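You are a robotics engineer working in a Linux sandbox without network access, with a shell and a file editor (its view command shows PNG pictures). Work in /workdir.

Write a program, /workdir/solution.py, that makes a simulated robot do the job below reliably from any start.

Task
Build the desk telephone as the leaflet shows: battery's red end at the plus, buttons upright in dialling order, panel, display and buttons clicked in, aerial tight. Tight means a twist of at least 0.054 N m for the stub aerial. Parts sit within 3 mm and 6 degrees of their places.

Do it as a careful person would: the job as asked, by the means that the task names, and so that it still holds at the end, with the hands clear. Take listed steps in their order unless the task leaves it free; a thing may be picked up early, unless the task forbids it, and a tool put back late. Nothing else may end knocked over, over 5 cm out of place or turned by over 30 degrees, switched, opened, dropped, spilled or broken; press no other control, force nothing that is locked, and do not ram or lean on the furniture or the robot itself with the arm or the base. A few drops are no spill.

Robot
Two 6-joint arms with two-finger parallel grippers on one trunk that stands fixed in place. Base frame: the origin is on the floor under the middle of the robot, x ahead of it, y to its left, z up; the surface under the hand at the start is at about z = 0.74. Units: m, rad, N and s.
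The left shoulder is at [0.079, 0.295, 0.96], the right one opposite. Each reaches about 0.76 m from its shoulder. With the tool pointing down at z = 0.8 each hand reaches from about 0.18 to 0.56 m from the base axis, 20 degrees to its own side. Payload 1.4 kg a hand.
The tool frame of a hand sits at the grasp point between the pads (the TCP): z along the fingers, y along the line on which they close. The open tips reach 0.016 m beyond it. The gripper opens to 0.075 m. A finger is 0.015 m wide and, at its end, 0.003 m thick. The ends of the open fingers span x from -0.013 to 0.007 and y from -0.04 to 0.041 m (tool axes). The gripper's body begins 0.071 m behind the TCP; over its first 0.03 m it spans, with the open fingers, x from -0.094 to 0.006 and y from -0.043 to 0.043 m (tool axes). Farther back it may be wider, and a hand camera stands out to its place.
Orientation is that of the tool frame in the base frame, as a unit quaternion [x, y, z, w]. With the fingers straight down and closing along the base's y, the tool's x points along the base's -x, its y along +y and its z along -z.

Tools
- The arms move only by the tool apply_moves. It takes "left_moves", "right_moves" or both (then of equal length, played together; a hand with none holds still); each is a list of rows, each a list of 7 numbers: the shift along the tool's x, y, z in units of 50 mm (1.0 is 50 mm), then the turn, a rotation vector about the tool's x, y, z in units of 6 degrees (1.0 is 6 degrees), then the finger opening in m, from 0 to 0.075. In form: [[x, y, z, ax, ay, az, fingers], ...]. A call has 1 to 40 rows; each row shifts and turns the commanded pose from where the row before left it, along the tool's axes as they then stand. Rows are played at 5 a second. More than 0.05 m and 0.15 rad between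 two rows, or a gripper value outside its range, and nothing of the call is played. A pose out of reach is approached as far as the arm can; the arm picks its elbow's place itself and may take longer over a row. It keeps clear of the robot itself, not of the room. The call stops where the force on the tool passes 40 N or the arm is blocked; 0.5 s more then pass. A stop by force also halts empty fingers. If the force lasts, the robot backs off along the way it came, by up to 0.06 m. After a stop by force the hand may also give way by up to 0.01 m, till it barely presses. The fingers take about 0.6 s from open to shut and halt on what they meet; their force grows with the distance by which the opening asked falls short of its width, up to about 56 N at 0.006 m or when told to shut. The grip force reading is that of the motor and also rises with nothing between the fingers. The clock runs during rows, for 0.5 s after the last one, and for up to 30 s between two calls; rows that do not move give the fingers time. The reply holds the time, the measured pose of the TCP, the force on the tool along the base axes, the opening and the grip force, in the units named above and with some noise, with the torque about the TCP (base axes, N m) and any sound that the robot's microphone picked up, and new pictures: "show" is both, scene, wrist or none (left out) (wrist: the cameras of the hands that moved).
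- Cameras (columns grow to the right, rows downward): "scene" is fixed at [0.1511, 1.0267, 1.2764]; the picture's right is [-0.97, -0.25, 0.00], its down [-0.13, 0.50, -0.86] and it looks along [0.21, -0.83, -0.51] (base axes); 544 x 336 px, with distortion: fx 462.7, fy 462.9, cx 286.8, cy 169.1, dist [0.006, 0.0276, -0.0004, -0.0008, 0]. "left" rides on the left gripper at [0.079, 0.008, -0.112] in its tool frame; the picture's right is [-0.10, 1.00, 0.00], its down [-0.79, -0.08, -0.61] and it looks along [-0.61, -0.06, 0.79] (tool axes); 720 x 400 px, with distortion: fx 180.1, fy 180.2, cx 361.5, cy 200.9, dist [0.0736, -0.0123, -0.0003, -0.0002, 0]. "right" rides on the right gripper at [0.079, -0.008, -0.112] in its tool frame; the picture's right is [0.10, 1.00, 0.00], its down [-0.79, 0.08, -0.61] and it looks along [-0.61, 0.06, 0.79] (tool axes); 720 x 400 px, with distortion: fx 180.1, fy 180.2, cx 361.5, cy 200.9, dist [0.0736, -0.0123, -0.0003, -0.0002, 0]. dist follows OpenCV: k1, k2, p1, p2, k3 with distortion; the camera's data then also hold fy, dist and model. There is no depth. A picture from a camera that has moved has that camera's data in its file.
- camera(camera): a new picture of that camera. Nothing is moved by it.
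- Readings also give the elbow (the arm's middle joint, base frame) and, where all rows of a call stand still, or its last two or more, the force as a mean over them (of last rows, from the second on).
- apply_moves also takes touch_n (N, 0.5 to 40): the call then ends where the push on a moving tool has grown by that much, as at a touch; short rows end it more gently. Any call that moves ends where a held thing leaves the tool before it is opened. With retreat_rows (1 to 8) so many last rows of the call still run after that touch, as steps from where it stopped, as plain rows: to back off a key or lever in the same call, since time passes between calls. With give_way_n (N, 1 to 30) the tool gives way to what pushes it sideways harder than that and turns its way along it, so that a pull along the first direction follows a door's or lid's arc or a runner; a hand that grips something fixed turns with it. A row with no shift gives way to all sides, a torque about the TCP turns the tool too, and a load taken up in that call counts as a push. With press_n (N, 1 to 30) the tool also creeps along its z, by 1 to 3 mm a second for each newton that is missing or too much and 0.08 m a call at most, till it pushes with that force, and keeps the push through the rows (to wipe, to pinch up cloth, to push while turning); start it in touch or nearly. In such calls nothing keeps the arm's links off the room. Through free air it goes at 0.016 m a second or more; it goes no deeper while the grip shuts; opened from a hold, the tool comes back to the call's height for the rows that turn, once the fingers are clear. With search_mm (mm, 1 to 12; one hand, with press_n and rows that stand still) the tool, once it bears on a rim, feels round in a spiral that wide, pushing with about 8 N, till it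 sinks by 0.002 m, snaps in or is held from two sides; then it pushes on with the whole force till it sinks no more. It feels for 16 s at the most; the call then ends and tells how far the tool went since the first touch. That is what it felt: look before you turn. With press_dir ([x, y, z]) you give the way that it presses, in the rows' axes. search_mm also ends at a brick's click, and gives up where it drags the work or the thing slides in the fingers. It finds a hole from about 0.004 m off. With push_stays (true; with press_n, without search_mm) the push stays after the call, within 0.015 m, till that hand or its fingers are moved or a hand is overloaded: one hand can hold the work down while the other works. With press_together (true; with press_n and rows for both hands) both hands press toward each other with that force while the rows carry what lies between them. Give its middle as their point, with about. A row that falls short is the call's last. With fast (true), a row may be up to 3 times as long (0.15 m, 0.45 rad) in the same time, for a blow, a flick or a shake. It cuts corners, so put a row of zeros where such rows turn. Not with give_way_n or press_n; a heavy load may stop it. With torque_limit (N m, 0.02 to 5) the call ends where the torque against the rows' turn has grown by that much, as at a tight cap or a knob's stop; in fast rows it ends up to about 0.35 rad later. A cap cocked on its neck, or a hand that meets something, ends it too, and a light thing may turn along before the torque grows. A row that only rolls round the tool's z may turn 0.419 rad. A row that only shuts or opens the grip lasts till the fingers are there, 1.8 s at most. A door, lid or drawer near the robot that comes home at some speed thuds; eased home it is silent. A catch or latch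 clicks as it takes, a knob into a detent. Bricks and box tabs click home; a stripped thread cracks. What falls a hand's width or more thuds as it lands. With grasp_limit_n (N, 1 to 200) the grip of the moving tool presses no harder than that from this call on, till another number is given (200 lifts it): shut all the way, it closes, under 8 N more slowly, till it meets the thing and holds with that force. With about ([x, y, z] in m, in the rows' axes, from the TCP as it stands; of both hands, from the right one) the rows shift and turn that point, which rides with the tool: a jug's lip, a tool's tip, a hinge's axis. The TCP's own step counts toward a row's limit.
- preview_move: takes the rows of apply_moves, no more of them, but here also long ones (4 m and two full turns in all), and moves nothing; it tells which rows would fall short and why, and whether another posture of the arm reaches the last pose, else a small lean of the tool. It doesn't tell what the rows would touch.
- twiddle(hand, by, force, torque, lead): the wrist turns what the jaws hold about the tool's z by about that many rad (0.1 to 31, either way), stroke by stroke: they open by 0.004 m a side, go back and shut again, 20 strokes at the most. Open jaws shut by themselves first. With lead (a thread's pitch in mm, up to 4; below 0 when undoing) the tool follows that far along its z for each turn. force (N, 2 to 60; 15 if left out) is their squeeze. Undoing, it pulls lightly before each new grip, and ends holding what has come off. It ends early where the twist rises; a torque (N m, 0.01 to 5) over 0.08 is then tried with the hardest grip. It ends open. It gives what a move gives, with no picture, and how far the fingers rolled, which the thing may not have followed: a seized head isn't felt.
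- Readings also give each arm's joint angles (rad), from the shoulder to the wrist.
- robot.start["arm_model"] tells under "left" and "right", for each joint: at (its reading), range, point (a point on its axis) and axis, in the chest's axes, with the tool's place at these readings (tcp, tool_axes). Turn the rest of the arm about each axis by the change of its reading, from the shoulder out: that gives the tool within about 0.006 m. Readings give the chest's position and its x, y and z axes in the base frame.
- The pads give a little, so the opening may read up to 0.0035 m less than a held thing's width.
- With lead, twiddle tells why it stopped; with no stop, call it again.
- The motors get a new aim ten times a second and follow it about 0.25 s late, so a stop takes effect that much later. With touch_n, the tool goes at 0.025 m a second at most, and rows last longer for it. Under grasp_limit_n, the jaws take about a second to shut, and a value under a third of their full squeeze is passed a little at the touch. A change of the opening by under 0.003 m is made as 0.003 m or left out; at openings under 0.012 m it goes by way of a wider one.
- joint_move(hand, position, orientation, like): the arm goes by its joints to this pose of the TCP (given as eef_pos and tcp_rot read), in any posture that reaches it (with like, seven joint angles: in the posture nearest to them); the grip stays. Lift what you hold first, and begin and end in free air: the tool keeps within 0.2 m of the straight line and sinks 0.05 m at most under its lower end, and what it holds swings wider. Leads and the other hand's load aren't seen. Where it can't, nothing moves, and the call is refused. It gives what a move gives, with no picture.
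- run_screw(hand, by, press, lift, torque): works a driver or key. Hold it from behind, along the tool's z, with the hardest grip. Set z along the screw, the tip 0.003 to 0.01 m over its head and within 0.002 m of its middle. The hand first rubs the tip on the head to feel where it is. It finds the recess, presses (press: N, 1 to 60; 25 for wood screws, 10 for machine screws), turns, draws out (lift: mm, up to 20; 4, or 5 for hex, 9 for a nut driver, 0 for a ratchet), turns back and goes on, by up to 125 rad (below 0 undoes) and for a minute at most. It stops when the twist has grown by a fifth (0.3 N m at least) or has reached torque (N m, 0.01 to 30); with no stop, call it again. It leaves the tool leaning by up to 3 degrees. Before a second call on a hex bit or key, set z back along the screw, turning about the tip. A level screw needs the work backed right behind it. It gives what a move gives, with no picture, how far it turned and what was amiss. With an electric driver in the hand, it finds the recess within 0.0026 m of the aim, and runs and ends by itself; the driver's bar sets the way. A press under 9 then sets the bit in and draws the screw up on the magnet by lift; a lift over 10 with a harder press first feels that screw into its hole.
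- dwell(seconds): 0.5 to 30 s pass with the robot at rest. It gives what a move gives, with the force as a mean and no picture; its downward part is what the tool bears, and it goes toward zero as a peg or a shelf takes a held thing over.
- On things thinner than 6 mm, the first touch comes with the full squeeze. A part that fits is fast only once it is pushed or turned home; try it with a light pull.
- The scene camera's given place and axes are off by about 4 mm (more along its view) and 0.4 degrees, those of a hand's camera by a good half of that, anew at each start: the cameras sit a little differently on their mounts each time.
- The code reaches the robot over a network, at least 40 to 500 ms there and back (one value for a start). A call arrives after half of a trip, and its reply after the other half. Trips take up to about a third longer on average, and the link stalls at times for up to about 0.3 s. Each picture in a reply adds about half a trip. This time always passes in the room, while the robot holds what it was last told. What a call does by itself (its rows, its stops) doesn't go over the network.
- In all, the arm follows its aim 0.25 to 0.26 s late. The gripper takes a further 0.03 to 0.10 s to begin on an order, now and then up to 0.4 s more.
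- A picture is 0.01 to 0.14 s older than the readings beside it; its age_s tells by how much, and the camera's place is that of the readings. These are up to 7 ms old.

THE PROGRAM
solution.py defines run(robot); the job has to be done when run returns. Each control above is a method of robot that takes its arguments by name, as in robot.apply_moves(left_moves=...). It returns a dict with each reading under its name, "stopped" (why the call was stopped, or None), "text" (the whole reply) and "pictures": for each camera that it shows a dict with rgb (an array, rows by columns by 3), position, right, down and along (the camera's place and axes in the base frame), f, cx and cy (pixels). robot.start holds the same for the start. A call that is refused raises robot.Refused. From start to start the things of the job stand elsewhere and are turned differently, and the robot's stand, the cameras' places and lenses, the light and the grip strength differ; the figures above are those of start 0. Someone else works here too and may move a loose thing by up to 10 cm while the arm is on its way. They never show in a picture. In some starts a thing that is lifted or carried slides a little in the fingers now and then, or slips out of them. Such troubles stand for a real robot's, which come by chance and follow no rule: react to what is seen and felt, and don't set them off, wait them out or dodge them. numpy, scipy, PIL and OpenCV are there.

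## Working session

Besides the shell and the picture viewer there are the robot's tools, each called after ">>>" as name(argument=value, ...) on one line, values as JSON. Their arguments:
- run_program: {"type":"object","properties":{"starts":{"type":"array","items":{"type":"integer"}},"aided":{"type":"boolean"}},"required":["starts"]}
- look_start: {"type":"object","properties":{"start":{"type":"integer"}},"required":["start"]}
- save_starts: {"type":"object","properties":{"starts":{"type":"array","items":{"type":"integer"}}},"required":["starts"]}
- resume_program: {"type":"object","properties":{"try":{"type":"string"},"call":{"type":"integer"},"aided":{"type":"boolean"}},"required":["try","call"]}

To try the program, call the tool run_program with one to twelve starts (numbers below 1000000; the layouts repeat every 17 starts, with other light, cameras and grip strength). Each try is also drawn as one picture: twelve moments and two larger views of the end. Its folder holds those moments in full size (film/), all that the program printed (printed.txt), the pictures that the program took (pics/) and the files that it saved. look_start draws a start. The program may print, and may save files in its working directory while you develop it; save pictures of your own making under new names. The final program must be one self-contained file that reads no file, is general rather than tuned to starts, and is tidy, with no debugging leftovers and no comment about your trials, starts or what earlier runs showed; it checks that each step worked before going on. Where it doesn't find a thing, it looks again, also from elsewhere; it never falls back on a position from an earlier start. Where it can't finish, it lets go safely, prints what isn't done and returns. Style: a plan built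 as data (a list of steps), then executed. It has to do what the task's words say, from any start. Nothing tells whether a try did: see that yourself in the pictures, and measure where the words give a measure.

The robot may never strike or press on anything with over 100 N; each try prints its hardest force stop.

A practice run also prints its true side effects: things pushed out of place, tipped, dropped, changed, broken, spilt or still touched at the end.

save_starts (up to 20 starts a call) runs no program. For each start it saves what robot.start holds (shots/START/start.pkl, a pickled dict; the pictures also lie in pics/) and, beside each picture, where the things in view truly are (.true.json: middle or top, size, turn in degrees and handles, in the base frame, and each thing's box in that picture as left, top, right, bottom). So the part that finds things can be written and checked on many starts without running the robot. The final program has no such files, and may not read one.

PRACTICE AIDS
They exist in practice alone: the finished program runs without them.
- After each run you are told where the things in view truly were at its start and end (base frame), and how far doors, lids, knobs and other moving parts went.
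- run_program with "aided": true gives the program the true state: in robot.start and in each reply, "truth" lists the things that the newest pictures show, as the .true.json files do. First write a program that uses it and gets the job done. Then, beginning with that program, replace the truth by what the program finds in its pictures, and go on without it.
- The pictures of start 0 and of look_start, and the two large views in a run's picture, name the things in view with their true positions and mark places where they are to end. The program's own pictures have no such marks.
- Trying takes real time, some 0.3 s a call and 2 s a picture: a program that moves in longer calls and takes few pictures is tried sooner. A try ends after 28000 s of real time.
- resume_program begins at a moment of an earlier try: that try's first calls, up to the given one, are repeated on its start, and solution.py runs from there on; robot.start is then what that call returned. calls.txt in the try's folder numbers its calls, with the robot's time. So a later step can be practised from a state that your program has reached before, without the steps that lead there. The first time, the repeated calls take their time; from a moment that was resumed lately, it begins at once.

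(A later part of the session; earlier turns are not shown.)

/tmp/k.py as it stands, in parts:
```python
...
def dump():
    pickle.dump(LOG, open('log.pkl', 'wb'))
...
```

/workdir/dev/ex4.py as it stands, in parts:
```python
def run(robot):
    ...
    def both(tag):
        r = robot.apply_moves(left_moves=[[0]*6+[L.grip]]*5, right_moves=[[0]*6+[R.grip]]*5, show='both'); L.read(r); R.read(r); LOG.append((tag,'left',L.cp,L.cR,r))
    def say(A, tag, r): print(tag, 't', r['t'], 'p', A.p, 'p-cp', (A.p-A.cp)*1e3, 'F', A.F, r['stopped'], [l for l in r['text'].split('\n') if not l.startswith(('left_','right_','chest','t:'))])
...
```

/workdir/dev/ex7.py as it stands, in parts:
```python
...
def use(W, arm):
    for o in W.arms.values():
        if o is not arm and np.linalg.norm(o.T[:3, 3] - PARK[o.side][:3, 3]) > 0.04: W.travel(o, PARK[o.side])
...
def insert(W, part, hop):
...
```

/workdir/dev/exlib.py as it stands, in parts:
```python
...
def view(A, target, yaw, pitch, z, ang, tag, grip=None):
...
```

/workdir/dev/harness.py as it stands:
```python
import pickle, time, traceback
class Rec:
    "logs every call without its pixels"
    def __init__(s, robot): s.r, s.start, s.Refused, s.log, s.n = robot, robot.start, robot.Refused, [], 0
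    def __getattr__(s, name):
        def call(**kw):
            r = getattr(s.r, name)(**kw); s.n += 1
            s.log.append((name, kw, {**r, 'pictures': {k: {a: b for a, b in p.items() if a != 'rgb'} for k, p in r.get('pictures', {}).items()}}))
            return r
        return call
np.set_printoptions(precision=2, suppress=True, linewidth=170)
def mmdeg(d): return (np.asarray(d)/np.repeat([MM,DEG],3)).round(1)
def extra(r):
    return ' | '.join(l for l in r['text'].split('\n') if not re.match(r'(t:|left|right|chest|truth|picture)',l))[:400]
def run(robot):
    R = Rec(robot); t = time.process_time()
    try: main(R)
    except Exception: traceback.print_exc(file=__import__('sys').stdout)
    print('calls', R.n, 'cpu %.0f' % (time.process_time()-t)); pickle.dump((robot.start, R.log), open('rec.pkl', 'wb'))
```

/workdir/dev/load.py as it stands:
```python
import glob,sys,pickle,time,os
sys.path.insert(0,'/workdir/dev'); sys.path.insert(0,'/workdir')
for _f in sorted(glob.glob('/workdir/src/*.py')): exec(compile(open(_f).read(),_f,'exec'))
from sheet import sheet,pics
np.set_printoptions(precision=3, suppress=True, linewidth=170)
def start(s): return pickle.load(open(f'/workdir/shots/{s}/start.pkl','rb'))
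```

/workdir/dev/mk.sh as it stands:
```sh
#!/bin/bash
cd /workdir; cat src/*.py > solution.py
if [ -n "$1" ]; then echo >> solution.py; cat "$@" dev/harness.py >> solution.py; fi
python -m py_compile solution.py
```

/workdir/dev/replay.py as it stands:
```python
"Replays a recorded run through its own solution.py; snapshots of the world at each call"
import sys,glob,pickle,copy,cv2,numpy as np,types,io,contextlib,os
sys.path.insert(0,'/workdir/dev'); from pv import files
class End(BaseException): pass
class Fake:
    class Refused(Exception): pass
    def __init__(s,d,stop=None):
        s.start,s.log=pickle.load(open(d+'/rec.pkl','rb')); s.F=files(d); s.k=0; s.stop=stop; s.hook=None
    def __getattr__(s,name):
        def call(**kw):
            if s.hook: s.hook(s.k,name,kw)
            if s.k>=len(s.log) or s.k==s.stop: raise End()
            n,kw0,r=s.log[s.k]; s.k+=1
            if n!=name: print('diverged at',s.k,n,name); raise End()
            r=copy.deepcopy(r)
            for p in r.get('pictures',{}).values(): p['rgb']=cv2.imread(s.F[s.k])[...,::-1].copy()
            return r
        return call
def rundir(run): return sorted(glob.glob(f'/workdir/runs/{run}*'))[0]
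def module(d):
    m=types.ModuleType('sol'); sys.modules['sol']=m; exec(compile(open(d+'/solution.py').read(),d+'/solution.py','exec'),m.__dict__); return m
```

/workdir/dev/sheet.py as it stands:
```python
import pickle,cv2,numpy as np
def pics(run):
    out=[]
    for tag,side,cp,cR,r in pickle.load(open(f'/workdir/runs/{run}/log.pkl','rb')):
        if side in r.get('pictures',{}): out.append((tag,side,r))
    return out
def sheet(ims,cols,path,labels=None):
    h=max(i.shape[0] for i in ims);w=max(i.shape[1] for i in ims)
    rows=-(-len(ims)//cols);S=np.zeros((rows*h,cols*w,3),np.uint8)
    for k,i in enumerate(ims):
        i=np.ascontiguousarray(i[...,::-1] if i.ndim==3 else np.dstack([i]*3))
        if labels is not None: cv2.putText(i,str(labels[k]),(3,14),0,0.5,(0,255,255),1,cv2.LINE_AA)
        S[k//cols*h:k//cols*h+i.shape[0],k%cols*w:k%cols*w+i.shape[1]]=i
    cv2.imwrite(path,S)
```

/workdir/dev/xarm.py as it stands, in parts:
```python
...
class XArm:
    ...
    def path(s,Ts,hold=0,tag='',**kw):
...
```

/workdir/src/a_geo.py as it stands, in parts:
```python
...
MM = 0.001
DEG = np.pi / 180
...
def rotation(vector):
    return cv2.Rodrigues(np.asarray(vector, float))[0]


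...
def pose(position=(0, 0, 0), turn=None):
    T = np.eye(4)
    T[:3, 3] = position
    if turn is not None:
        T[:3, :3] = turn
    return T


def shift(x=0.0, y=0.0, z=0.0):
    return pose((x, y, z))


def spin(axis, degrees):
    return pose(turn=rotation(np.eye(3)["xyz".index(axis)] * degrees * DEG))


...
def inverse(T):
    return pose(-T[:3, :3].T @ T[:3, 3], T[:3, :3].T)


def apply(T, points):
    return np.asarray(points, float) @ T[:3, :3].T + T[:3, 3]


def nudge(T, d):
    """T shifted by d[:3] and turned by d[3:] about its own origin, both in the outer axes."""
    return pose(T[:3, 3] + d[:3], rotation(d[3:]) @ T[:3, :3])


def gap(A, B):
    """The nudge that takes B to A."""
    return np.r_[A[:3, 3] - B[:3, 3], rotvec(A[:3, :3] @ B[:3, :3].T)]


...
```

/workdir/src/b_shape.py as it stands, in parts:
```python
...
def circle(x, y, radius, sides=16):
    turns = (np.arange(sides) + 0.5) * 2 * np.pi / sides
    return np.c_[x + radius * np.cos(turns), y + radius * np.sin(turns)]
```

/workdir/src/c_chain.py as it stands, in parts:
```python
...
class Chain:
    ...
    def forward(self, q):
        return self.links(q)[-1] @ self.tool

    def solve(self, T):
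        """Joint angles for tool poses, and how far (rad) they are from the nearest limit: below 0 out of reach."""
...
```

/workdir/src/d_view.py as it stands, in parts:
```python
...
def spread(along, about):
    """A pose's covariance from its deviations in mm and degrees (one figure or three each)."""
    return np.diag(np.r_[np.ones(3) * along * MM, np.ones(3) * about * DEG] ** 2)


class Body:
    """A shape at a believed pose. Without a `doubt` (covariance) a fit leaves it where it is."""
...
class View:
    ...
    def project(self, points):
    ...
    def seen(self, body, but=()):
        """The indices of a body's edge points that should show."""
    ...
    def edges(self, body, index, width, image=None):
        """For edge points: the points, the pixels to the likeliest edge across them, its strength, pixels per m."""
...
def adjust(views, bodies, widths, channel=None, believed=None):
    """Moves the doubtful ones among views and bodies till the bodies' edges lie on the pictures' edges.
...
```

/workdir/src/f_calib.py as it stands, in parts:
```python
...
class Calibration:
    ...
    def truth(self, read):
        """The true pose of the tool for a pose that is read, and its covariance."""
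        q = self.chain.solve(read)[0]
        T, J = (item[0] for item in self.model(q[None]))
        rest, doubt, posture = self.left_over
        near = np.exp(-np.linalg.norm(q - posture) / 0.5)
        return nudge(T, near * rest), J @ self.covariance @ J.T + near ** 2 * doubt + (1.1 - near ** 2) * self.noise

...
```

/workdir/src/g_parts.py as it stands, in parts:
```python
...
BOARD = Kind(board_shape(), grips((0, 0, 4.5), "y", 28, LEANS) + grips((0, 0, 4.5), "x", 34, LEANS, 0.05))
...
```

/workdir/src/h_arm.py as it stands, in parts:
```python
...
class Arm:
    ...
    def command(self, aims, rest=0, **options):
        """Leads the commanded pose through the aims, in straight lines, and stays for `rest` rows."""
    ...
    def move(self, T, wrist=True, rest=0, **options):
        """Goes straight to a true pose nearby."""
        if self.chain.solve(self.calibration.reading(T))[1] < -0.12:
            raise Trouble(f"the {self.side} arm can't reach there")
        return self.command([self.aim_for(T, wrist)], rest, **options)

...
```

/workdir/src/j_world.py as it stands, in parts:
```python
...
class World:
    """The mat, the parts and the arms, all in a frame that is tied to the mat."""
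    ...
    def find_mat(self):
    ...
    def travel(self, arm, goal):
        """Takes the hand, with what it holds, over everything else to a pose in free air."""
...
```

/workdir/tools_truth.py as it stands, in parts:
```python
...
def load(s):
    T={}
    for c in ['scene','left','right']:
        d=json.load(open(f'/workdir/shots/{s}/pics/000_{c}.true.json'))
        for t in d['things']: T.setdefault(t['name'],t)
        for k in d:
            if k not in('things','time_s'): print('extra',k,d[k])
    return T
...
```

```bash
cd /workdir && cat > dev/snap.py <<'EOF'
"snap(run): replays a run; returns {call: (view, world copy, side)} for every located picture. overlay() draws edges."
import sys; sys.path.insert(0,'/workdir/dev')
from replay import *
from sheet import sheet
def snap(run,stop=None,entry='main'):
    d=rundir(run); m=module(d); F=Fake(d,stop); out={}; last=[]
    ol=m.World.locate
    def locate(self,arm,picture,*a,**k):
        v=ol(self,arm,picture,*a,**k); last[:]=[F.k,v,self,arm]; return v
    m.World.locate=locate
    def hook(k,name,kw):
        if last:
            n,v,W,arm=last; last.clear()
            out[n]=types.SimpleNamespace(view=v,side=arm.side,T={k:(None if p.T is None else p.T.copy()) for k,p in W.parts.items()},shape={k:p.shape for k,p in W.parts.items()},
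                 held=arm.held and arm.held.name,hold=arm.hold,mount=arm.mount,width=arm.width,tool=v.T@m.inverse(arm.mount),mat=W.mat,W=W)
    F.hook=hook
    cwd=os.getcwd(); os.chdir('/tmp')
    with contextlib.redirect_stdout(io.StringIO()):
        try: getattr(m,entry)(m.Rec(F))
        except BaseException as e: hook(0,0,0)
    os.chdir(cwd)
    return m,out
def overlay(view,bodies,box=None,z=4,centre=None,size=(160,120)):
    im=cv2.resize((255*(view.rgb/255.)**.75).astype(np.uint8),None,fx=z,fy=z,interpolation=cv2.INTER_CUBIC)
    for b,c in zip(bodies,[(255,0,0),(255,255,0),(0,255,255),(255,0,255),(0,255,0)]*9):
        i=view.seen(b)
        for p in view.project(b.shape.points[i]@b.T[:3,:3].T+b.T[:3,3]): cv2.circle(im,tuple(np.round(((p+.5)*z-.5)*8).astype(int)),8,c,-1,cv2.LINE_AA,3)
    if centre is not None:
        u,v=view.project(np.asarray(centre)); im=cv2.getRectSubPix(im,(int(size[0]*z),int(size[1]*z)),(float(u*z),float(v*z)))
    return im[::-1,::-1].copy()
EOF
cat > /tmp/b.py <<'EOF'
import sys; sys.path.insert(0,'/workdir/dev')
from snap import *
m,S=snap('011',90); globals().update({k:v for k,v in vars(m).items() if k[0]!='_' and k not in('snap','overlay')})
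print(list(S))
T=S[3].T['board'].copy(); print(T[:3,3])
b=Body(BOARD.shape,T,spread([4,4,2],[1,1,3])); vs=[S[k].view for k in (3,5,61)]
for v in vs+[S[74].view]: v.blockers=[]
print(adjust(vs,[b],(4,3,2,1.5,1,1)),mmdeg(gap(b.T,T)))
ims=[overlay(v,[b],centre=b.T[:3,3],z=5,size=(150,130)) for v in vs]
b2=Body(BOARD.shape,b.T,spread([4,4,.05],[.1,.1,3])); print(adjust([S[74].view],[b2],(4,3,2,1.5,1,1)),mmdeg(gap(b2.T,b.T)))
ims.append(overlay(S[74].view,[b2],centre=b.T[:3,3],z=5,size=(150,130)))
sheet(ims,2,'/tmp/a.png')
EOF
python /tmp/b.py
```

```text
[0, 3, 5, 8, 10, 12, 20, 23, 26, 31, 34, 36, 42, 45, 50, 56, 59, 61, 74, 77, 81, 86, 89]
[ 0.5  -0.08  0.75]
(array([0.7]), array([326.73])) [ 0.6 -1.4 -0.7  0.3 -0.7 -0.1]
(array([0.53]), array([111.09])) [-2.2  1.2 -0.   0.   0.   0.2]
```

View /tmp/a.png

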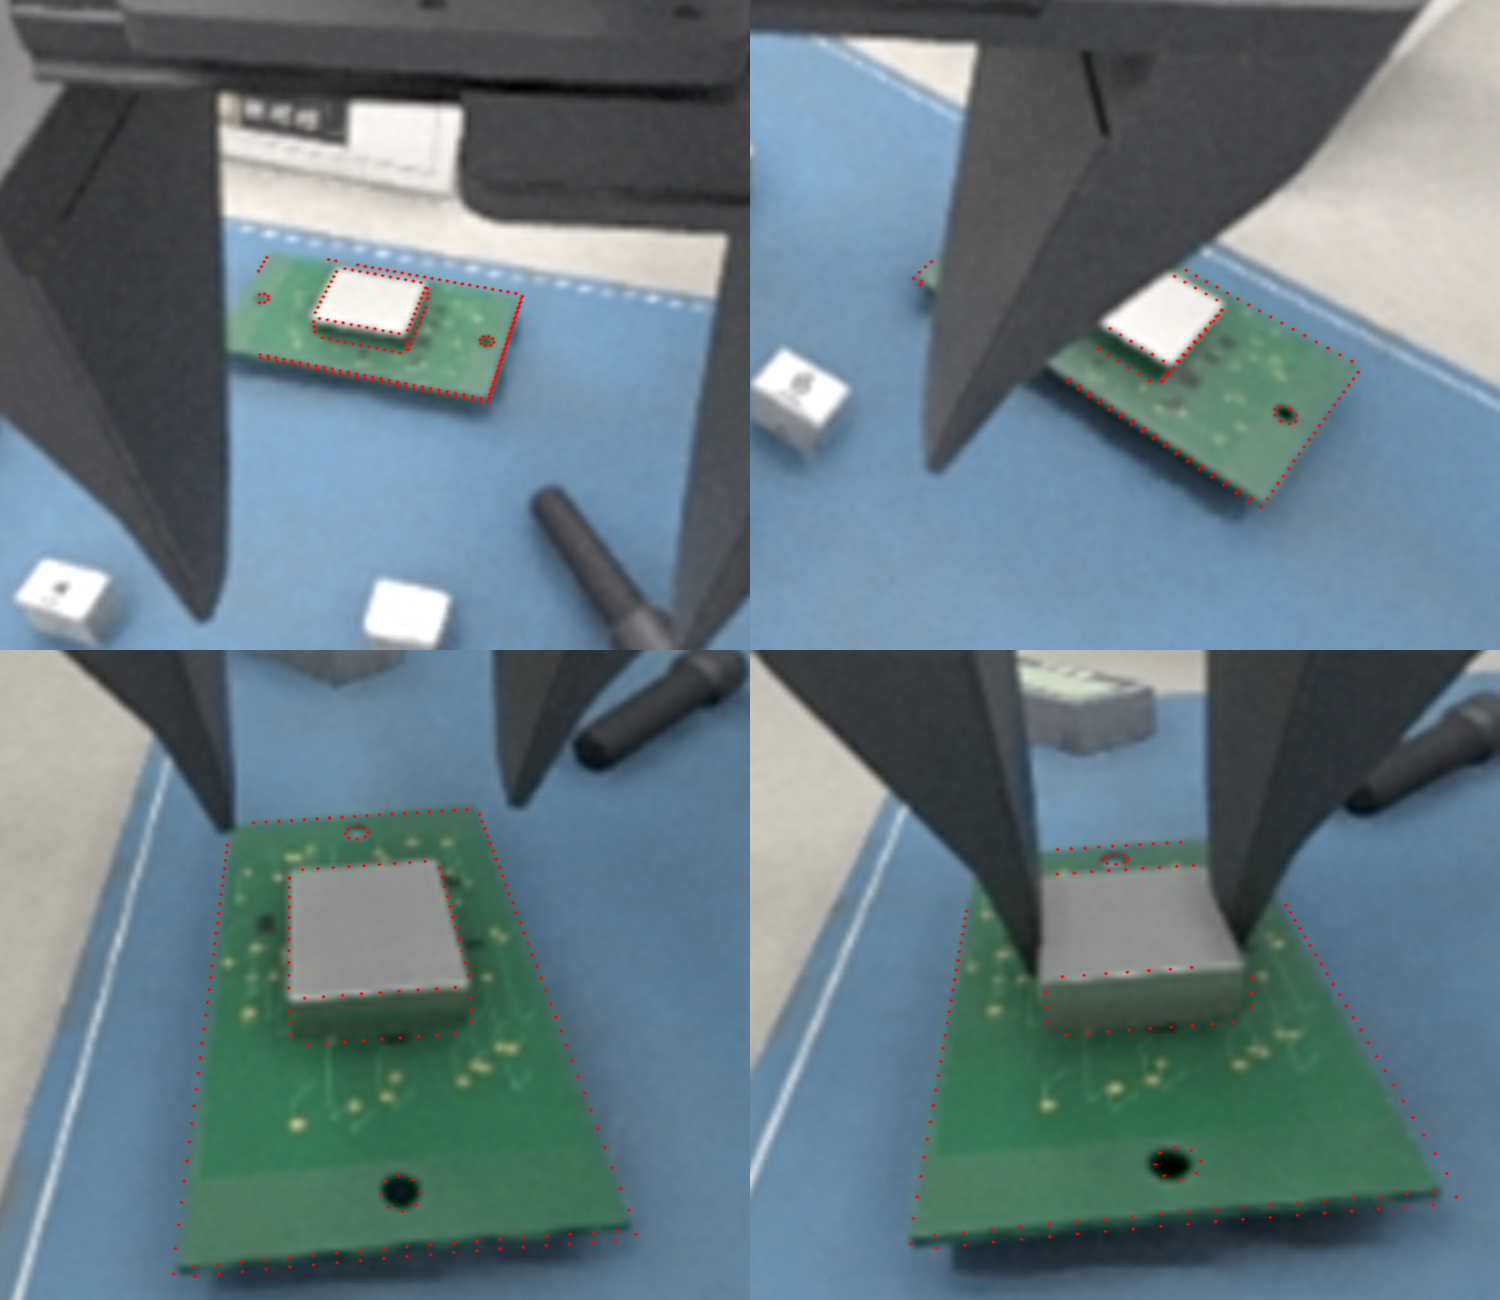

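```bash
cd /workdir && cat > dev/ex8.py <<'EOF'
def main(robot):
    W = World(robot); W.find_mat(); rng = np.random.default_rng(1); out = {}
    arm = W.arms['left']; W.travel(W.arms['right'], shift(0.25, -0.31, 1.0) @ spin('y', 180))
    for pi, P in enumerate([shift(.36, .2, .83) @ spin('z', -60) @ spin('y', 180), shift(.46, .02, .83) @ spin('z', -40) @ spin('y', 165)]):
        W.travel(arm, P); arm.command([], 3); A = arm.aim; ch = arm.chain
        err = lambda T: (apply(arm.read, [0, 0, .02]) - apply(T, [0, 0, .02])) * 1e3
        def line(a, b, k): return [nudge(a, gap(b, a) * (i + 1) / k) for i in range(k)]
        print('posture', pi, ch.solve(A))
        arm.command([shift(z=.008) @ A], 3); arm.command([A]); e = [err(A)]
        for _ in range(3): arm.command([], 1); e.append(err(A))
        print(' creep', np.array(e).round(1).tolist())
        def report(tag, e): e = np.array(e); out[pi, tag] = e; print(' ', tag, 'mean', e.mean(0), 'sd', e.std(0))
        for k in (1, 4, 10):
            e = []
            for _ in range(8):
                T = shift(*rng.uniform(-2, 2, 2) * MM) @ A; arm.command([shift(z=.008) @ T] * 2 + line(shift(z=.008) @ T, T, k), 2); e.append(err(T))
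            report('updown %d' % k, e)
        for k in (1, 4, 10):
            e = []
            for _ in range(8):
                T = shift(*rng.uniform(-2, 2, 2) * MM) @ A; q, up = ch.solve(np.array([T, shift(z=.008) @ T]))[0]
                pre = up.copy(); pre[[0, 4, 5]] += [.008, .025, .025]; pre = ch.forward(pre)
                arm.command([pre] * 2 + line(pre, T, k), 2); e.append(err(T))
            report('preload %d' % k, e)
        for amp in (1, 2):
            e = []
            for _ in range(8):
                T = shift(*rng.uniform(-2, 2, 2) * MM) @ A; q = ch.solve(T)[0]
                arm.command([ch.forward(q + amp * np.array([4, 8, -10, 12, 12, 12]) * 1e-3 * (-1) ** (i // 2) * (1 - (i // 2) / 8)) for i in range(16)] + [T], 2); e.append(err(T))
            report('dither %d' % amp, e)
        for wrist in (False, True):
            e = []
            for _ in range(12):
                T = shift(*rng.uniform(-2, 2, 2) * MM) @ A; true = arm.calibration.truth(T)[0]
                arm.move(true if wrist else shift(*(apply(true, [0, 0, .02]) - apply(arm.T, [0, 0, .02]))) @ arm.T, wrist, 3); e.append(err(T))
            report('aim_for %d' % wrist, e)
        for k in (1, 5):
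            e = []
            for _ in range(6):
                T = shift(*rng.uniform(-2, 2, 2) * MM) @ A; arm.command([shift(z=.008) @ T] * 2 + line(shift(z=.008) @ T, T, 4), 2); e0 = err(T)
                U = shift(z=-.005) @ T; arm.command(line(T, U, k), 2); e.append(err(U) - e0)
            report('onward %d' % k, e)
    pickle.dump(out, open('out.pkl', 'wb'))
EOF
dev/mk.sh dev/ex8.py
```

```text
(no output)
```

>>> run_program(starts=[0,17,34])

```text
start 0: the program ran to its end; ended at 568 s after 239 calls; force stops 0; side effects: none; picture: runs/012_start0/film.png
truly, at the start (base frame, m): telephone base middle [0.381, 0.135, 0.758], turned -94.0 degrees; phone cell pack middle [0.211, 0.363, 0.752], turned -109.0 degrees; round loudspeaker middle [0.425, 0.558, 0.753], turned -55.0 degrees; main circuit board middle [0.498, -0.075, 0.759], turned -90.0 degrees; cordless handset middle [0.365, 0.448, 0.764], turned -90.0 degrees; keypad panel middle [0.365, 0.33, 0.758], turned -90.0 degrees; display unit middle [0.509, -0.261, 0.755], turned -55.0 degrees; number one button middle [0.273, -0.199, 0.753], turned -132.0 degrees; number two button middle [0.344, -0.098, 0.753], turned 53.0 degrees; number three button middle [0.231, -0.085, 0.753], turned -68.0 degrees; number four button middle [0.364, -0.175, 0.753], turned 78.0 degrees; number five button middle [0.31, -0.082, 0.754], turned -97.0 degrees; number six button middle [0.414, -0.03, 0.754], turned -82.0 degrees; call button middle [0.324, 0.002, 0.753], turned 57.0 degrees; number seven button middle [0.38, -0.123, 0.753], turned 91.0 degrees; number eight button middle [0.232, 0.058, 0.753], turned 148.0 degrees
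truly, at the end (base frame, m): telephone base middle [0.381, 0.135, 0.758], turned -94.0 degrees; phone cell pack middle [0.211, 0.363, 0.752], turned -109.0 degrees; round loudspeaker middle [0.425, 0.558, 0.753], turned -55.0 degrees; main circuit board middle [0.498, -0.075, 0.759], turned -90.0 degrees; cordless handset middle [0.365, 0.448, 0.764], turned -90.0 degrees; keypad panel middle [0.365, 0.33, 0.758], turned -90.0 degrees; display unit middle [0.509, -0.261, 0.755], turned -55.0 degrees; number one button middle [0.273, -0.199, 0.753], turned -132.0 degrees; number two button middle [0.344, -0.098, 0.753], turned 53.0 degrees; number three button middle [0.231, -0.085, 0.753], turned -68.0 degrees; number four button middle [0.364, -0.175, 0.753], turned 78.0 degrees; number five button middle [0.31, -0.082, 0.754], turned -97.0 degrees; number six button middle [0.414, -0.03, 0.754], turned -82.0 degrees; call button middle [0.324, 0.002, 0.753], turned 57.0 degrees; number seven button middle [0.38, -0.123, 0.753], turned 91.0 degrees; number eight button middle [0.232, 0.058, 0.753], turned 148.0 degrees
posture 0 (array([ 0.41,  0.39,  1.95,  0.75,  1.55, -0.66]), np.float64(0.7032733110341508))
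 creep [[-1.6, 1.0, 3.0], [-1.0, 0.8, 2.6], [-1.0, 0.8, 2.6], [-1.1, 0.9, 2.5]]
  updown 1 mean [-0.02  0.99  2.13] sd [0.8  0.24 0.7 ]
  updown 4 mean [0.33 0.7  1.61] sd [0.39 0.46 0.3 ]
  updown 10 mean [ 2.07 -0.72  1.68] sd [0.91 0.88 0.52]
  preload 1 mean [ 2.98 -1.53  2.06] sd [0.32 0.44 0.77]
  preload 4 mean [ 3.3  -1.52  0.97] sd [0.57 0.28 0.41]
  preload 10 mean [ 3.69  0.83 -2.  ] sd [0.48 1.28 1.44]
  dither 1 mean [ 4.19  1.08 -4.92] sd [0.83 0.73 0.49]
  dither 2 mean [ 4.43  0.77 -5.14] sd [0.82 0.51 0.33]
  aim_for 0 mean [ 0.38 -0.05 -0.07] sd [1.56 0.65 0.88]
  aim_for 1 mean [ 0.78 -0.27 -0.95] sd [1.45 0.63 1.04]
  onward 1 mean [ 0.03 -0.38  0.03] sd [0.6  0.36 0.44]
  onward 5 mean [0.25 0.17 0.27] sd [0.41 0.4  0.44]
posture 1 (array([ 0.63,  0.81,  1.24,  0.78,  1.52, -0.1 ]), np.float64(0.3482350599654179))
 creep [[3.7, 2.3, -1.4], [3.6, 2.3, -2.5], [3.6, 2.4, -2.6], [3.5, 2.4, -2.6]]
  updown 1 mean [ 3.43  3.17 -2.92] sd [0.7  0.41 1.2 ]
  updown 4 mean [ 3.43  2.25 -2.56] sd [0.57 0.47 0.84]
  updown 10 mean [ 4.91 -0.44 -3.37] sd [1.08 1.28 1.05]
  preload 1 mean [ 6.62 -2.72 -4.64] sd [1.02 0.56 0.96]
  preload 4 mean [ 6.27 -2.66 -5.29] sd [0.91 0.62 1.56]
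  preload 10 mean [ 8.37 -4.61 -5.96] sd [1.25 1.02 1.24]
  dither 1 mean [10.97 -6.97 -8.33] sd [1.32 1.03 1.42]
  dither 2 mean [10.79 -6.22 -8.31] sd [0.57 0.52 0.53]
  aim_for 0 mean [ 0.23  0.07 -0.61] sd [2.05 1.56 2.42]
  aim_for 1 mean [-0.06  0.27 -0.19] sd [1.49 1.21 2.08]
  onward 1 mean [ 0.46 -0.13  0.86] sd [0.39 0.11 0.48]
  onward 5 mean [ 0.45 -0.09  1.02] sd [0.64 0.63 1.15]
calls 239 cpu 2

start 17: the program ran to its end; ended at 565 s after 239 calls; force stops 0; side effects: none; picture: runs/012_start17/film.png
truly, at the start (base frame, m): telephone base middle [0.381, 0.135, 0.758], turned -94.0 degrees; phone cell pack middle [0.211, 0.363, 0.752], turned -109.0 degrees; round loudspeaker middle [0.425, 0.558, 0.753], turned -55.0 degrees; main circuit board middle [0.498, -0.075, 0.759], turned -90.0 degrees; cordless handset middle [0.365, 0.448, 0.764], turned -90.0 degrees; keypad panel middle [0.365, 0.33, 0.758], turned -90.0 degrees; display unit middle [0.509, -0.261, 0.755], turned -55.0 degrees; number one button middle [0.273, -0.199, 0.753], turned -132.0 degrees; number two button middle [0.344, -0.098, 0.753], turned 53.0 degrees; number three button middle [0.231, -0.085, 0.753], turned -68.0 degrees; number four button middle [0.364, -0.175, 0.753], turned 78.0 degrees; number five button middle [0.31, -0.082, 0.754], turned -97.0 degrees; number six button middle [0.414, -0.03, 0.754], turned -82.0 degrees; call button middle [0.324, 0.002, 0.753], turned 57.0 degrees; number seven button middle [0.38, -0.123, 0.753], turned 91.0 degrees; number eight button middle [0.232, 0.058, 0.753], turned 148.0 degrees
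truly, at the end (base frame, m): telephone base middle [0.381, 0.135, 0.758], turned -94.0 degrees; phone cell pack middle [0.211, 0.363, 0.752], turned -109.0 degrees; round loudspeaker middle [0.425, 0.558, 0.753], turned -55.0 degrees; main circuit board middle [0.498, -0.075, 0.759], turned -90.0 degrees; cordless handset middle [0.365, 0.448, 0.764], turned -90.0 degrees; keypad panel middle [0.365, 0.33, 0.758], turned -90.0 degrees; display unit middle [0.509, -0.261, 0.755], turned -55.0 degrees; number one button middle [0.273, -0.199, 0.753], turned -132.0 degrees; number two button middle [0.344, -0.098, 0.753], turned 53.0 degrees; number three button middle [0.231, -0.085, 0.753], turned -68.0 degrees; number four button middle [0.364, -0.175, 0.753], turned 78.0 degrees; number five button middle [0.31, -0.082, 0.754], turned -97.0 degrees; number six button middle [0.414, -0.03, 0.754], turned -82.0 degrees; call button middle [0.324, 0.002, 0.753], turned 57.0 degrees; number seven button middle [0.38, -0.123, 0.753], turned 91.0 degrees; number eight button middle [0.232, 0.058, 0.753], turned 148.0 degrees
posture 0 (array([ 0.41,  0.39,  1.97,  0.73,  1.53, -0.66]), np.float64(0.7152865566074226))
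 creep [[-1.6, 0.8, 1.7], [-0.7, 1.0, 1.3], [-0.7, 1.0, 1.2], [-0.8, 1.1, 1.2]]
  updown 1 mean [-0.82  1.24  1.49] sd [0.37 0.39 0.26]
  updown 4 mean [-0.01  0.98  1.64] sd [0.28 0.3  0.33]
  updown 10 mean [-0.7   2.16  1.25] sd [0.42 1.1  0.29]
  preload 1 mean [-1.77  3.97  0.87] sd [0.28 0.26 0.32]
  preload 4 mean [-2.01  3.88  1.29] sd [0.37 0.19 0.52]
  preload 10 mean [-1.12  6.52  0.23] sd [0.77 1.27 0.96]
  dither 1 mean [ 0.36  6.6  -3.03] sd [0.48 0.47 0.26]
  dither 2 mean [-0.23  6.61 -2.99] sd [0.76 0.41 0.46]
  aim_for 0 mean [-0.34  0.2  -0.22] sd [1.05 0.56 0.55]
  aim_for 1 mean [-0.15  0.47 -0.63] sd [1.48 0.66 0.71]
  onward 1 mean [0.04 0.08 0.08] sd [0.32 0.16 0.33]
  onward 5 mean [ 0.    0.16 -0.05] sd [0.38 0.13 0.36]
posture 1 (array([ 0.62,  0.79,  1.27,  0.76,  1.51, -0.09]), np.float64(0.3665840852553567))
 creep [[-1.1, 7.2, -3.0], [-1.3, 6.9, -4.1], [-1.3, 6.9, -4.1], [-1.4, 7.0, -4.2]]
  updown 1 mean [-0.84  6.39 -3.04] sd [0.62 0.33 0.98]
  updown 4 mean [ 0.25  6.66 -2.86] sd [0.91 0.41 1.  ]
  updown 10 mean [-0.76  7.18 -5.67] sd [0.95 0.44 1.54]
  preload 1 mean [-2.62  7.66 -7.78] sd [0.45 0.47 1.1 ]
  preload 4 mean [-2.43  7.4  -7.99] sd [0.45 0.5  1.17]
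  preload 10 mean [ 0.23  5.15 -9.11] sd [1.37 1.02 0.68]
  dither 1 mean [  1.93   3.63 -12.92] sd [0.84 0.52 0.74]
  dither 2 mean [  2.32   3.22 -12.65] sd [1.14 0.69 1.1 ]
  aim_for 0 mean [-0.28  0.56 -1.33] sd [1.96 1.28 2.11]
  aim_for 1 mean [ 0.29 -0.03 -1.36] sd [1.18 0.91 2.03]
  onward 1 mean [ 0.19 -0.28  0.96] sd [0.43 0.57 1.18]
  onward 5 mean [-0.01 -0.04  1.14] sd [0.54 0.36 0.77]
calls 239 cpu 2

start 34: the program ran to its end; ended at 561 s after 239 calls; force stops 0; side effects: none; picture: runs/012_start34/film.png
truly, at the start (base frame, m): telephone base middle [0.381, 0.135, 0.758], turned -94.0 degrees; phone cell pack middle [0.211, 0.363, 0.752], turned -109.0 degrees; round loudspeaker middle [0.425, 0.558, 0.753], turned -55.0 degrees; main circuit board middle [0.498, -0.075, 0.759], turned -90.0 degrees; cordless handset middle [0.365, 0.448, 0.764], turned -90.0 degrees; keypad panel middle [0.365, 0.33, 0.758], turned -90.0 degrees; display unit middle [0.509, -0.261, 0.755], turned -55.0 degrees; number one button middle [0.273, -0.199, 0.753], turned -132.0 degrees; number two button middle [0.344, -0.098, 0.753], turned 53.0 degrees; number three button middle [0.231, -0.085, 0.753], turned -68.0 degrees; number four button middle [0.364, -0.175, 0.753], turned 78.0 degrees; number five button middle [0.31, -0.082, 0.754], turned -97.0 degrees; number six button middle [0.414, -0.03, 0.754], turned -82.0 degrees; call button middle [0.324, 0.002, 0.753], turned 57.0 degrees; number seven button middle [0.38, -0.123, 0.753], turned 91.0 degrees; number eight button middle [0.232, 0.058, 0.753], turned 148.0 degrees
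truly, at the end (base frame, m): telephone base middle [0.381, 0.135, 0.758], turned -94.0 degrees; phone cell pack middle [0.211, 0.363, 0.752], turned -109.0 degrees; round loudspeaker middle [0.425, 0.558, 0.753], turned -55.0 degrees; main circuit board middle [0.498, -0.075, 0.759], turned -90.0 degrees; cordless handset middle [0.365, 0.448, 0.764], turned -90.0 degrees; keypad panel middle [0.365, 0.33, 0.758], turned -90.0 degrees; display unit middle [0.509, -0.261, 0.755], turned -55.0 degrees; number one button middle [0.273, -0.199, 0.753], turned -132.0 degrees; number two button middle [0.344, -0.098, 0.753], turned 53.0 degrees; number three button middle [0.231, -0.085, 0.753], turned -68.0 degrees; number four button middle [0.364, -0.175, 0.753], turned 78.0 degrees; number five button middle [0.31, -0.082, 0.754], turned -97.0 degrees; number six button middle [0.414, -0.03, 0.754], turned -82.0 degrees; call button middle [0.324, 0.002, 0.753], turned 57.0 degrees; number seven button middle [0.38, -0.123, 0.753], turned 91.0 degrees; number eight button middle [0.232, 0.058, 0.753], turned 148.0 degrees
posture 0 (array([ 0.41,  0.38,  1.98,  0.73,  1.54, -0.66]), np.float64(0.7178369889735029))
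 creep [[-0.9, 0.7, 2.7], [-0.2, 0.6, 2.3], [-0.2, 0.6, 2.3], [-0.3, 0.6, 2.2]]
  updown 1 mean [-0.43  0.36  2.07] sd [0.64 0.21 0.71]
  updown 4 mean [0.08 1.28 1.7 ] sd [0.48 0.42 0.44]
  updown 10 mean [ 1.63 -0.1   2.07] sd [1.23 1.11 0.62]
  preload 1 mean [ 2.67 -1.4   2.11] sd [0.38 0.59 0.56]
  preload 4 mean [ 2.47 -1.4   1.38] sd [0.42 1.06 0.58]
  preload 10 mean [ 2.03  0.35 -0.11] sd [0.74 0.61 1.11]
  dither 1 mean [ 1.21  0.87 -3.68] sd [0.44 0.44 0.45]
  dither 2 mean [ 1.15  0.48 -3.63] sd [0.74 0.52 0.44]
  aim_for 0 mean [ 0.28 -0.35 -0.32] sd [1.55 0.78 1.09]
  aim_for 1 mean [ 0.12  0.1  -0.36] sd [0.69 0.72 0.77]
  onward 1 mean [ 0.   -0.29  0.  ] sd [0.62 0.6  0.62]
  onward 5 mean [-0.33  0.22 -0.55] sd [0.87 0.65 0.39]
posture 1 (array([ 0.63,  0.79,  1.28,  0.76,  1.52, -0.09]), np.float64(0.3687437901326788))
 creep [[1.7, 0.7, -1.9], [2.1, 0.5, -2.0], [2.1, 0.5, -2.1], [2.1, 0.5, -2.2]]
  updown 1 mean [ 2.35  1.67 -2.29] sd [0.56 0.45 0.88]
  updown 4 mean [ 2.82  0.96 -2.72] sd [0.65 0.55 0.87]
  updown 10 mean [ 0.45  1.12 -6.55] sd [0.75 0.5  1.33]
  preload 1 mean [-0.55  0.77 -7.72] sd [0.97 0.8  1.31]
  preload 4 mean [-0.89  0.59 -8.19] sd [0.75 0.43 1.21]
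  preload 10 mean [ 1.41 -1.25 -8.76] sd [1.13 0.66 1.27]
  dither 1 mean [  3.33  -2.93 -11.32] sd [1.19 0.69 1.16]
  dither 2 mean [  2.66  -1.95 -12.4 ] sd [1.05 1.23 1.32]
  aim_for 0 mean [ 0.21 -0.12 -0.56] sd [2.   1.05 2.12]
  aim_for 1 mean [ 0.84 -0.49 -0.24] sd [1.24 0.97 1.95]
  onward 1 mean [0.32 0.03 0.71] sd [0.68 0.63 0.91]
  onward 5 mean [ 0.36 -0.55  1.46] sd [0.64 0.73 1.  ]
calls 239 cpu 2
```

```bash
cd /workdir && cat > /tmp/r.py <<'EOF'
import sys; sys.path.insert(0,'/workdir/dev')
from load import *
import matplotlib; matplotlib.use('Agg'); import matplotlib.pyplot as plt
EOF
python /tmp/r.py; cat > /tmp/r.py <<'EOF'
import sys; sys.path.insert(0,'/workdir/dev')
from load import *
for run in ('012_start0','012_start17'):
  st,log=pickle.load(open(f'/workdir/runs/{run}/rec.pkl','rb'))
  rd=lambda r: pose(r['left_eef_pos'],Rotation.from_quat(r['left_tcp_rot']).as_matrix())
  for dec in (None,4,3,2):
    A=rd(st); E=[]
    for n,kw,r in log:
        for row in kw.get('left_moves',[]):
            row=np.array(row); row=row if dec is None else row.round(dec)
            A=A@pose(row[:3]*.05,rotation(row[3:6]*6*DEG))
        E.append(gap(rd(r),A)/np.repeat([MM,DEG],3))
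    E=np.array(E); print(run,dec)
    for a in range(8,72,8): print('   ',E[a:a+8].mean(0).round(1),E[a:a+8].std(0).round(1))
EOF
python /tmp/r.py | head -80
```

```text
012_start0 None
    [-0.   0.9  2.1  0.3  0.   0.3] [0.8 0.3 0.7 0.  0.  0.1]
    [0.3 0.6 1.6 0.2 0.  0.2] [0.4 0.5 0.3 0.  0.  0.1]
    [ 2.1 -0.8  1.7  0.3  0.1  0.1] [0.9 0.9 0.5 0.  0.1 0.2]
    [ 2.9 -1.6  2.1  0.3 -0.1  0.4] [0.3 0.4 0.8 0.1 0.1 0.1]
    [ 3.3 -1.7  1.   0.4 -0.1  0.5] [0.6 0.3 0.4 0.1 0.1 0.1]
    [ 3.6  0.7 -2.   0.4 -0.2  0.5] [0.5 1.3 1.4 0.1 0.2 0.1]
    [ 4.1  1.1 -4.9 -0.2 -0.2 -0.1] [0.8 0.7 0.5 0.1 0.1 0.1]
    [ 4.4  0.8 -5.1 -0.1 -0.2 -0.1] [0.8 0.5 0.3 0.1 0.1 0.1]
012_start0 4
    [-0.   0.9  2.1  0.3  0.   0.3] [0.8 0.3 0.7 0.  0.  0.1]
    [0.3 0.6 1.6 0.2 0.  0.2] [0.4 0.5 0.3 0.  0.  0.1]
    [ 2.1 -0.8  1.7  0.3  0.1  0.1] [0.9 0.9 0.5 0.  0.1 0.2]
    [ 3.  -1.6  2.1  0.3 -0.1  0.4] [0.3 0.4 0.8 0.1 0.1 0.1]
    [ 3.3 -1.6  1.   0.4 -0.1  0.5] [0.6 0.3 0.4 0.1 0.1 0.1]
    [ 3.7  0.7 -2.   0.4 -0.3  0.4] [0.5 1.3 1.5 0.1 0.2 0.1]
    [ 4.2  1.2 -5.  -0.2 -0.2 -0.2] [0.8 0.7 0.5 0.1 0.1 0.1]
    [ 4.4  0.8 -5.2 -0.1 -0.2 -0.1] [0.8 0.5 0.3 0.1 0.1 0.1]
012_start0 3
    [0.1 0.9 2.2 0.3 0.  0.3] [0.8 0.3 0.7 0.  0.  0.1]
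    [0.1 0.6 1.8 0.2 0.  0.2] [0.4 0.5 0.3 0.  0.  0.1]
    [ 1.3 -1.2  2.   0.2  0.1  0.1] [0.8 1.1 0.5 0.  0.1 0.2]
    [ 2.  -2.3  2.4  0.3 -0.1  0.4] [0.3 0.5 0.8 0.1 0.1 0.1]
    [ 2.5 -2.4  1.2  0.5 -0.1  0.6] [0.6 0.2 0.4 0.1 0.1 0.1]
    [ 2.8  0.2 -2.3  0.4 -0.4  0.5] [0.5 1.5 1.7 0.1 0.2 0.1]
    [ 3.3  0.8 -5.5 -0.1 -0.4 -0.1] [0.8 0.8 0.5 0.1 0.1 0.1]
    [ 3.7  0.5 -5.7 -0.1 -0.4 -0. ] [0.8 0.5 0.3 0.1 0.1 0.1]
012_start0 2
    [-0.6  0.6  2.5  0.4  0.1  0.2] [0.5 0.3 0.7 0.  0.  0.1]
    [-2.3  1.6  1.8  0.3  0.1  0.1] [0.8 0.6 0.3 0.  0.  0.1]
    [-3.1  3.4 10.7  0.3  0.1  0.1] [0.2 0.2 4.5 0.  0.1 0.2]
    [-3.2  4.  18.1  0.3 -0.1  0.4] [0.3 0.4 0.8 0.1 0.1 0.1]
    [-3.4  0.9 14.3  1.1  0.   0.5] [0.4 1.4 1.5 0.3 0.1 0.1]
    [-4.8 -1.2 16.   0.6 -0.9  1.5] [0.8 0.5 2.3 0.5 0.5 0.5]
    [-4.6 -2.7 19.4 -0.7 -1.7  1.7] [1.1 0.7 0.9 0.1 0.2 0.1]
    [-5.2 -2.4 21.  -1.2 -1.6  1.8] [1.  0.8 0.4 0.2 0.2 0.1]
012_start17 None
    [-0.8  1.1  1.5  0.3 -0.   0.2] [0.4 0.4 0.3 0.  0.  0.1]
    [-0.   0.9  1.6  0.3 -0.   0.1] [0.3 0.3 0.3 0.1 0.  0.2]
    [-0.7  2.1  1.3  0.2 -0.   0.2] [0.4 1.1 0.3 0.1 0.  0.2]
    [-1.8  3.9  0.9  0.3  0.   0.4] [0.3 0.3 0.3 0.1 0.1 0.1]
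    [-2.   3.7  1.3  0.4  0.1  0.6] [0.3 0.2 0.5 0.1 0.1 0.1]
    [-1.1  6.3  0.2  0.7  0.2  0.6] [0.8 1.2 1.  0.2 0.1 0.1]
    [ 0.4  6.4 -3.   0.5  0.2 -0.3] [0.4 0.5 0.3 0.1 0.1 0. ]
    [-0.1  6.4 -3.   0.5  0.3 -0.2] [0.7 0.4 0.5 0.1 0.1 0.1]
012_start17 4
    [-0.8  1.1  1.5  0.3 -0.   0.2] [0.4 0.4 0.3 0.  0.  0.1]
    [-0.   0.9  1.6  0.3 -0.   0.1] [0.3 0.3 0.3 0.1 0.  0.2]
    [-0.7  2.2  1.3  0.2 -0.   0.2] [0.4 1.2 0.3 0.1 0.  0.2]
    [-1.8  4.1  1.   0.3  0.   0.4] [0.3 0.3 0.3 0.1 0.1 0.1]
    [-2.   3.9  1.4  0.4  0.1  0.6] [0.3 0.2 0.5 0.1 0.1 0.1]
    [-1.   6.4  0.3  0.7  0.2  0.6] [0.8 1.2 1.  0.2 0.1 0.1]
    [ 0.5  6.6 -2.9  0.5  0.2 -0.3] [0.4 0.5 0.3 0.1 0.1 0. ]
    [-0.1  6.6 -2.9  0.5  0.3 -0.2] [0.7 0.4 0.5 0.1 0.1 0.1]
012_start17 3
    [-0.7  1.3  1.6  0.3 -0.   0.2] [0.4 0.4 0.3 0.  0.  0.1]
    [ 0.1  0.8  1.9  0.3 -0.   0.1] [0.3 0.5 0.3 0.1 0.  0.2]
    [-0.7  1.6  1.7  0.2 -0.   0.3] [0.5 1.1 0.3 0.1 0.  0.2]
    [-1.9  3.4  1.3  0.3  0.   0.4] [0.3 0.3 0.3 0.1 0.1 0.1]
    [-2.2  3.3  1.8  0.4  0.1  0.6] [0.4 0.2 0.6 0.1 0.1 0.1]
    [-1.4  6.6  0.5  0.7  0.1  0.6] [0.8 1.6 1.1 0.2 0.1 0.1]
    [ 0.1  7.3 -3.1  0.5  0.  -0.2] [0.4 0.5 0.3 0.1 0.1 0.1]
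    [-0.6  7.3 -3.1  0.5  0.1 -0.1] [0.7 0.4 0.5 0.1 0.1 0.1]
012_start17 2
    [-0.6  0.1  1.6  0.3 -0.   0.2] [0.4 0.4 0.2 0.  0.  0.1]
    [-1.4  1.9  1.6  0.3 -0.   0.1] [0.5 0.9 0.3 0.1 0.  0.2]
    [-4.5  7.5 10.4  0.3 -0.   0.3] [1.1 2.3 4.3 0.1 0.  0.2]
    [-6.6 11.8 16.9  0.3  0.   0.4] [0.3 0.4 0.3 0.1 0.1 0.1]
    [-7.4  8.8 15.1  1.1  0.1  0.6] [0.6 1.5 0.8 0.4 0.1 0.1]
    [-8.   7.2 18.8  1.1 -0.6  1.7] [0.4 0.5 2.7 0.3 0.4 0.5]
    [-6.8  5.9 22.1  0.3 -1.4  1.8] [0.5 0.5 0.4 0.1 0.1 0.1]
    [-7.1  5.4 21.7  0.  -1.1  1.8] [0.8 0.3 0.6 0.2 0.2 0.1]Traceback (most recent call last):
  File "/tmp/r.py", line 3, in <module>
    import matplotlib; matplotlib.use('Agg'); import matplotlib.pyplot as plt
    ^^^^^^^^^^^^^^^^^
ModuleNotFoundError: No module named 'matplotlib'
```

```bash
cd /workdir && cat > /tmp/r.py <<'EOF'
import sys; sys.path.insert(0,'/workdir/dev')
from load import *
np.set_printoptions(precision=4,suppress=True,linewidth=170)
rd=lambda r: pose(r['left_eef_pos'],Rotation.from_quat(r['left_tcp_rot']).as_matrix())
def resid(run,f):
    st,log=pickle.load(open(f'/workdir/runs/{run}/rec.pkl','rb')); A=rd(st); E=[]
    for n,kw,r in log:
        for row in kw.get('left_moves',[]):
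            row=f(np.array(row[:6])); A=A@pose(row[:3]*.05,rotation(row[3:6]*6*DEG))
        E.append(np.r_[gap(rd(r),A)/np.repeat([MM,DEG],3),r['t']])
    return np.array(E),log
for run in ('012_start0','012_start17'):
    E,log=resid(run,lambda r:r)
    print(run,'row',np.array(log[26][1]['left_moves'][5]))
    for k in list(range(21,35))+list(range(46,58)): print(k,E[k].round(1),len(log[k][1]['left_moves']))
EOF
python /tmp/r.py
```

```text
012_start0 row [ 0.0009 -0.0002  0.016   0.      0.      0.      0.075 ]
21 [ 0.3  0.8  1.9  0.3  0.1  0.1 39.1] 8
22 [ 0.7  0.3  1.9  0.2 -0.   0.2 41.4] 8
23 [ 0.3  0.7  1.1  0.3  0.1 -0.  43.7] 8
24 [ 0.8  0.3  1.4  0.3  0.2  0.4 47.2] 14
25 [ 1.   0.2  1.3  0.3  0.1  0.4 50.7] 14
26 [ 1.9  0.1  2.9  0.3  0.1  0.1 54.2] 14
27 [ 1.7 -0.7  1.1  0.2  0.2 -0.2 57.6] 14
28 [ 2.1 -1.3  1.6  0.3  0.2  0.3 61.1] 14
29 [ 2.5 -1.4  1.6  0.3  0.1 -0.1 64.5] 14
30 [ 3.2 -1.7  1.8  0.2 -0.   0.1 68. ] 14
31 [ 3.4 -2.   1.4  0.2 -0.   0.1 71.5] 14
32 [ 3.1 -2.3  1.5  0.2 -0.3  0.3 73.2] 5
33 [ 3.3 -2.   1.5  0.2 -0.   0.4 74.8] 5
34 [ 2.6 -1.4  0.7  0.5  0.1  0.5 76.5] 5
46 [  3.5  -1.5   1.2   0.4  -0.    0.3 100.8] 8
47 [  4.   -1.3   0.2   0.3   0.    0.7 103. ] 8
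48 [  3.9  -1.2   0.7   0.5  -0.2   0.6 106.5] 14
49 [  3.9  -0.5  -0.5   0.3   0.    0.6 110. ] 14
50 [  3.8  -0.5  -1.5   0.5  -0.2   0.5 113.5] 14
51 [  3.3   1.   -3.2   0.2  -0.2   0.4 116.9] 14
52 [  4.    0.9  -2.2   0.3  -0.5   0.5 120.4] 14
53 [  3.    1.4  -2.8   0.3  -0.3   0.4 123.9] 14
54 [  2.8   1.4  -2.9   0.5  -0.1   0.4 127.4] 14
55 [  4.1   3.1  -4.    0.3  -0.5   0.3 130.9] 14
56 [  2.7   2.2  -5.7   0.   -0.1  -0.2 135.3] 19
57 [  4.4   1.5  -4.8  -0.1  -0.1  -0.2 139.8] 19
012_start17 row [ 0.001  -0.0001  0.016   0.      0.      0.      0.075 ]
21 [ 0.4  0.9  1.9  0.2 -0.1 -0.1 39.1] 8
22 [-0.   0.5  1.4  0.3 -0.   0.2 41.4] 8
23 [ 0.3  0.5  1.1  0.2  0.  -0.2 43.6] 8
24 [-0.5  0.3  1.3  0.2  0.   0.2 47.1] 14
25 [-0.5  0.5  1.6  0.3 -0.   0.4 50.6] 14
26 [-0.1  1.9  1.4  0.2 -0.1  0.2 54. ] 14
27 [-0.3  2.2  1.6  0.2  0.  -0.1 57.5] 14
28 [-0.7  2.3  1.1  0.3 -0.   0.4 60.9] 14
29 [-0.9  2.8  0.7  0.2  0.   0.  64.4] 14
30 [-1.2  3.3  1.   0.3 -0.   0.4 67.8] 14
31 [-1.4  3.4  1.1  0.2 -0.1  0.4 71.3] 14
32 [-1.8  3.4  0.8  0.3  0.1  0.4 73. ] 5
33 [-2.3  4.1  0.5  0.4  0.1  0.5 74.6] 5
34 [-1.6  4.   0.9  0.1  0.1  0.3 76.3] 5
46 [ -2.6   4.    1.4   0.3   0.4   0.6 100.4] 8
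47 [ -1.7   3.8   2.2   0.5   0.    0.6 102.7] 8
48 [ -2.2   4.7   1.1   0.4   0.3   0.6 106.1] 14
49 [ -1.9   4.9   1.7   0.6   0.2   0.7 109.6] 14
50 [ -1.7   5.1   1.2   0.8   0.1   0.6 113.1] 14
51 [ -1.    5.8   0.4   0.8   0.1   0.6 116.5] 14
52 [ -0.6   6.8  -0.7   0.8   0.4   0.5 120. ] 14
53 [ -0.    7.2  -0.3   0.9   0.1   0.6 123.4] 14
54 [ -0.9   7.2  -0.9   0.9   0.3   0.5 126.9] 14
55 [ -0.1   8.3  -0.8   0.9   0.3   0.5 130.3] 14
56 [  0.6   6.5  -3.2   0.4   0.2  -0.3 134.9] 19
57 [  1.2   5.7  -2.4   0.4  -0.1  -0.3 139.3] 19
```

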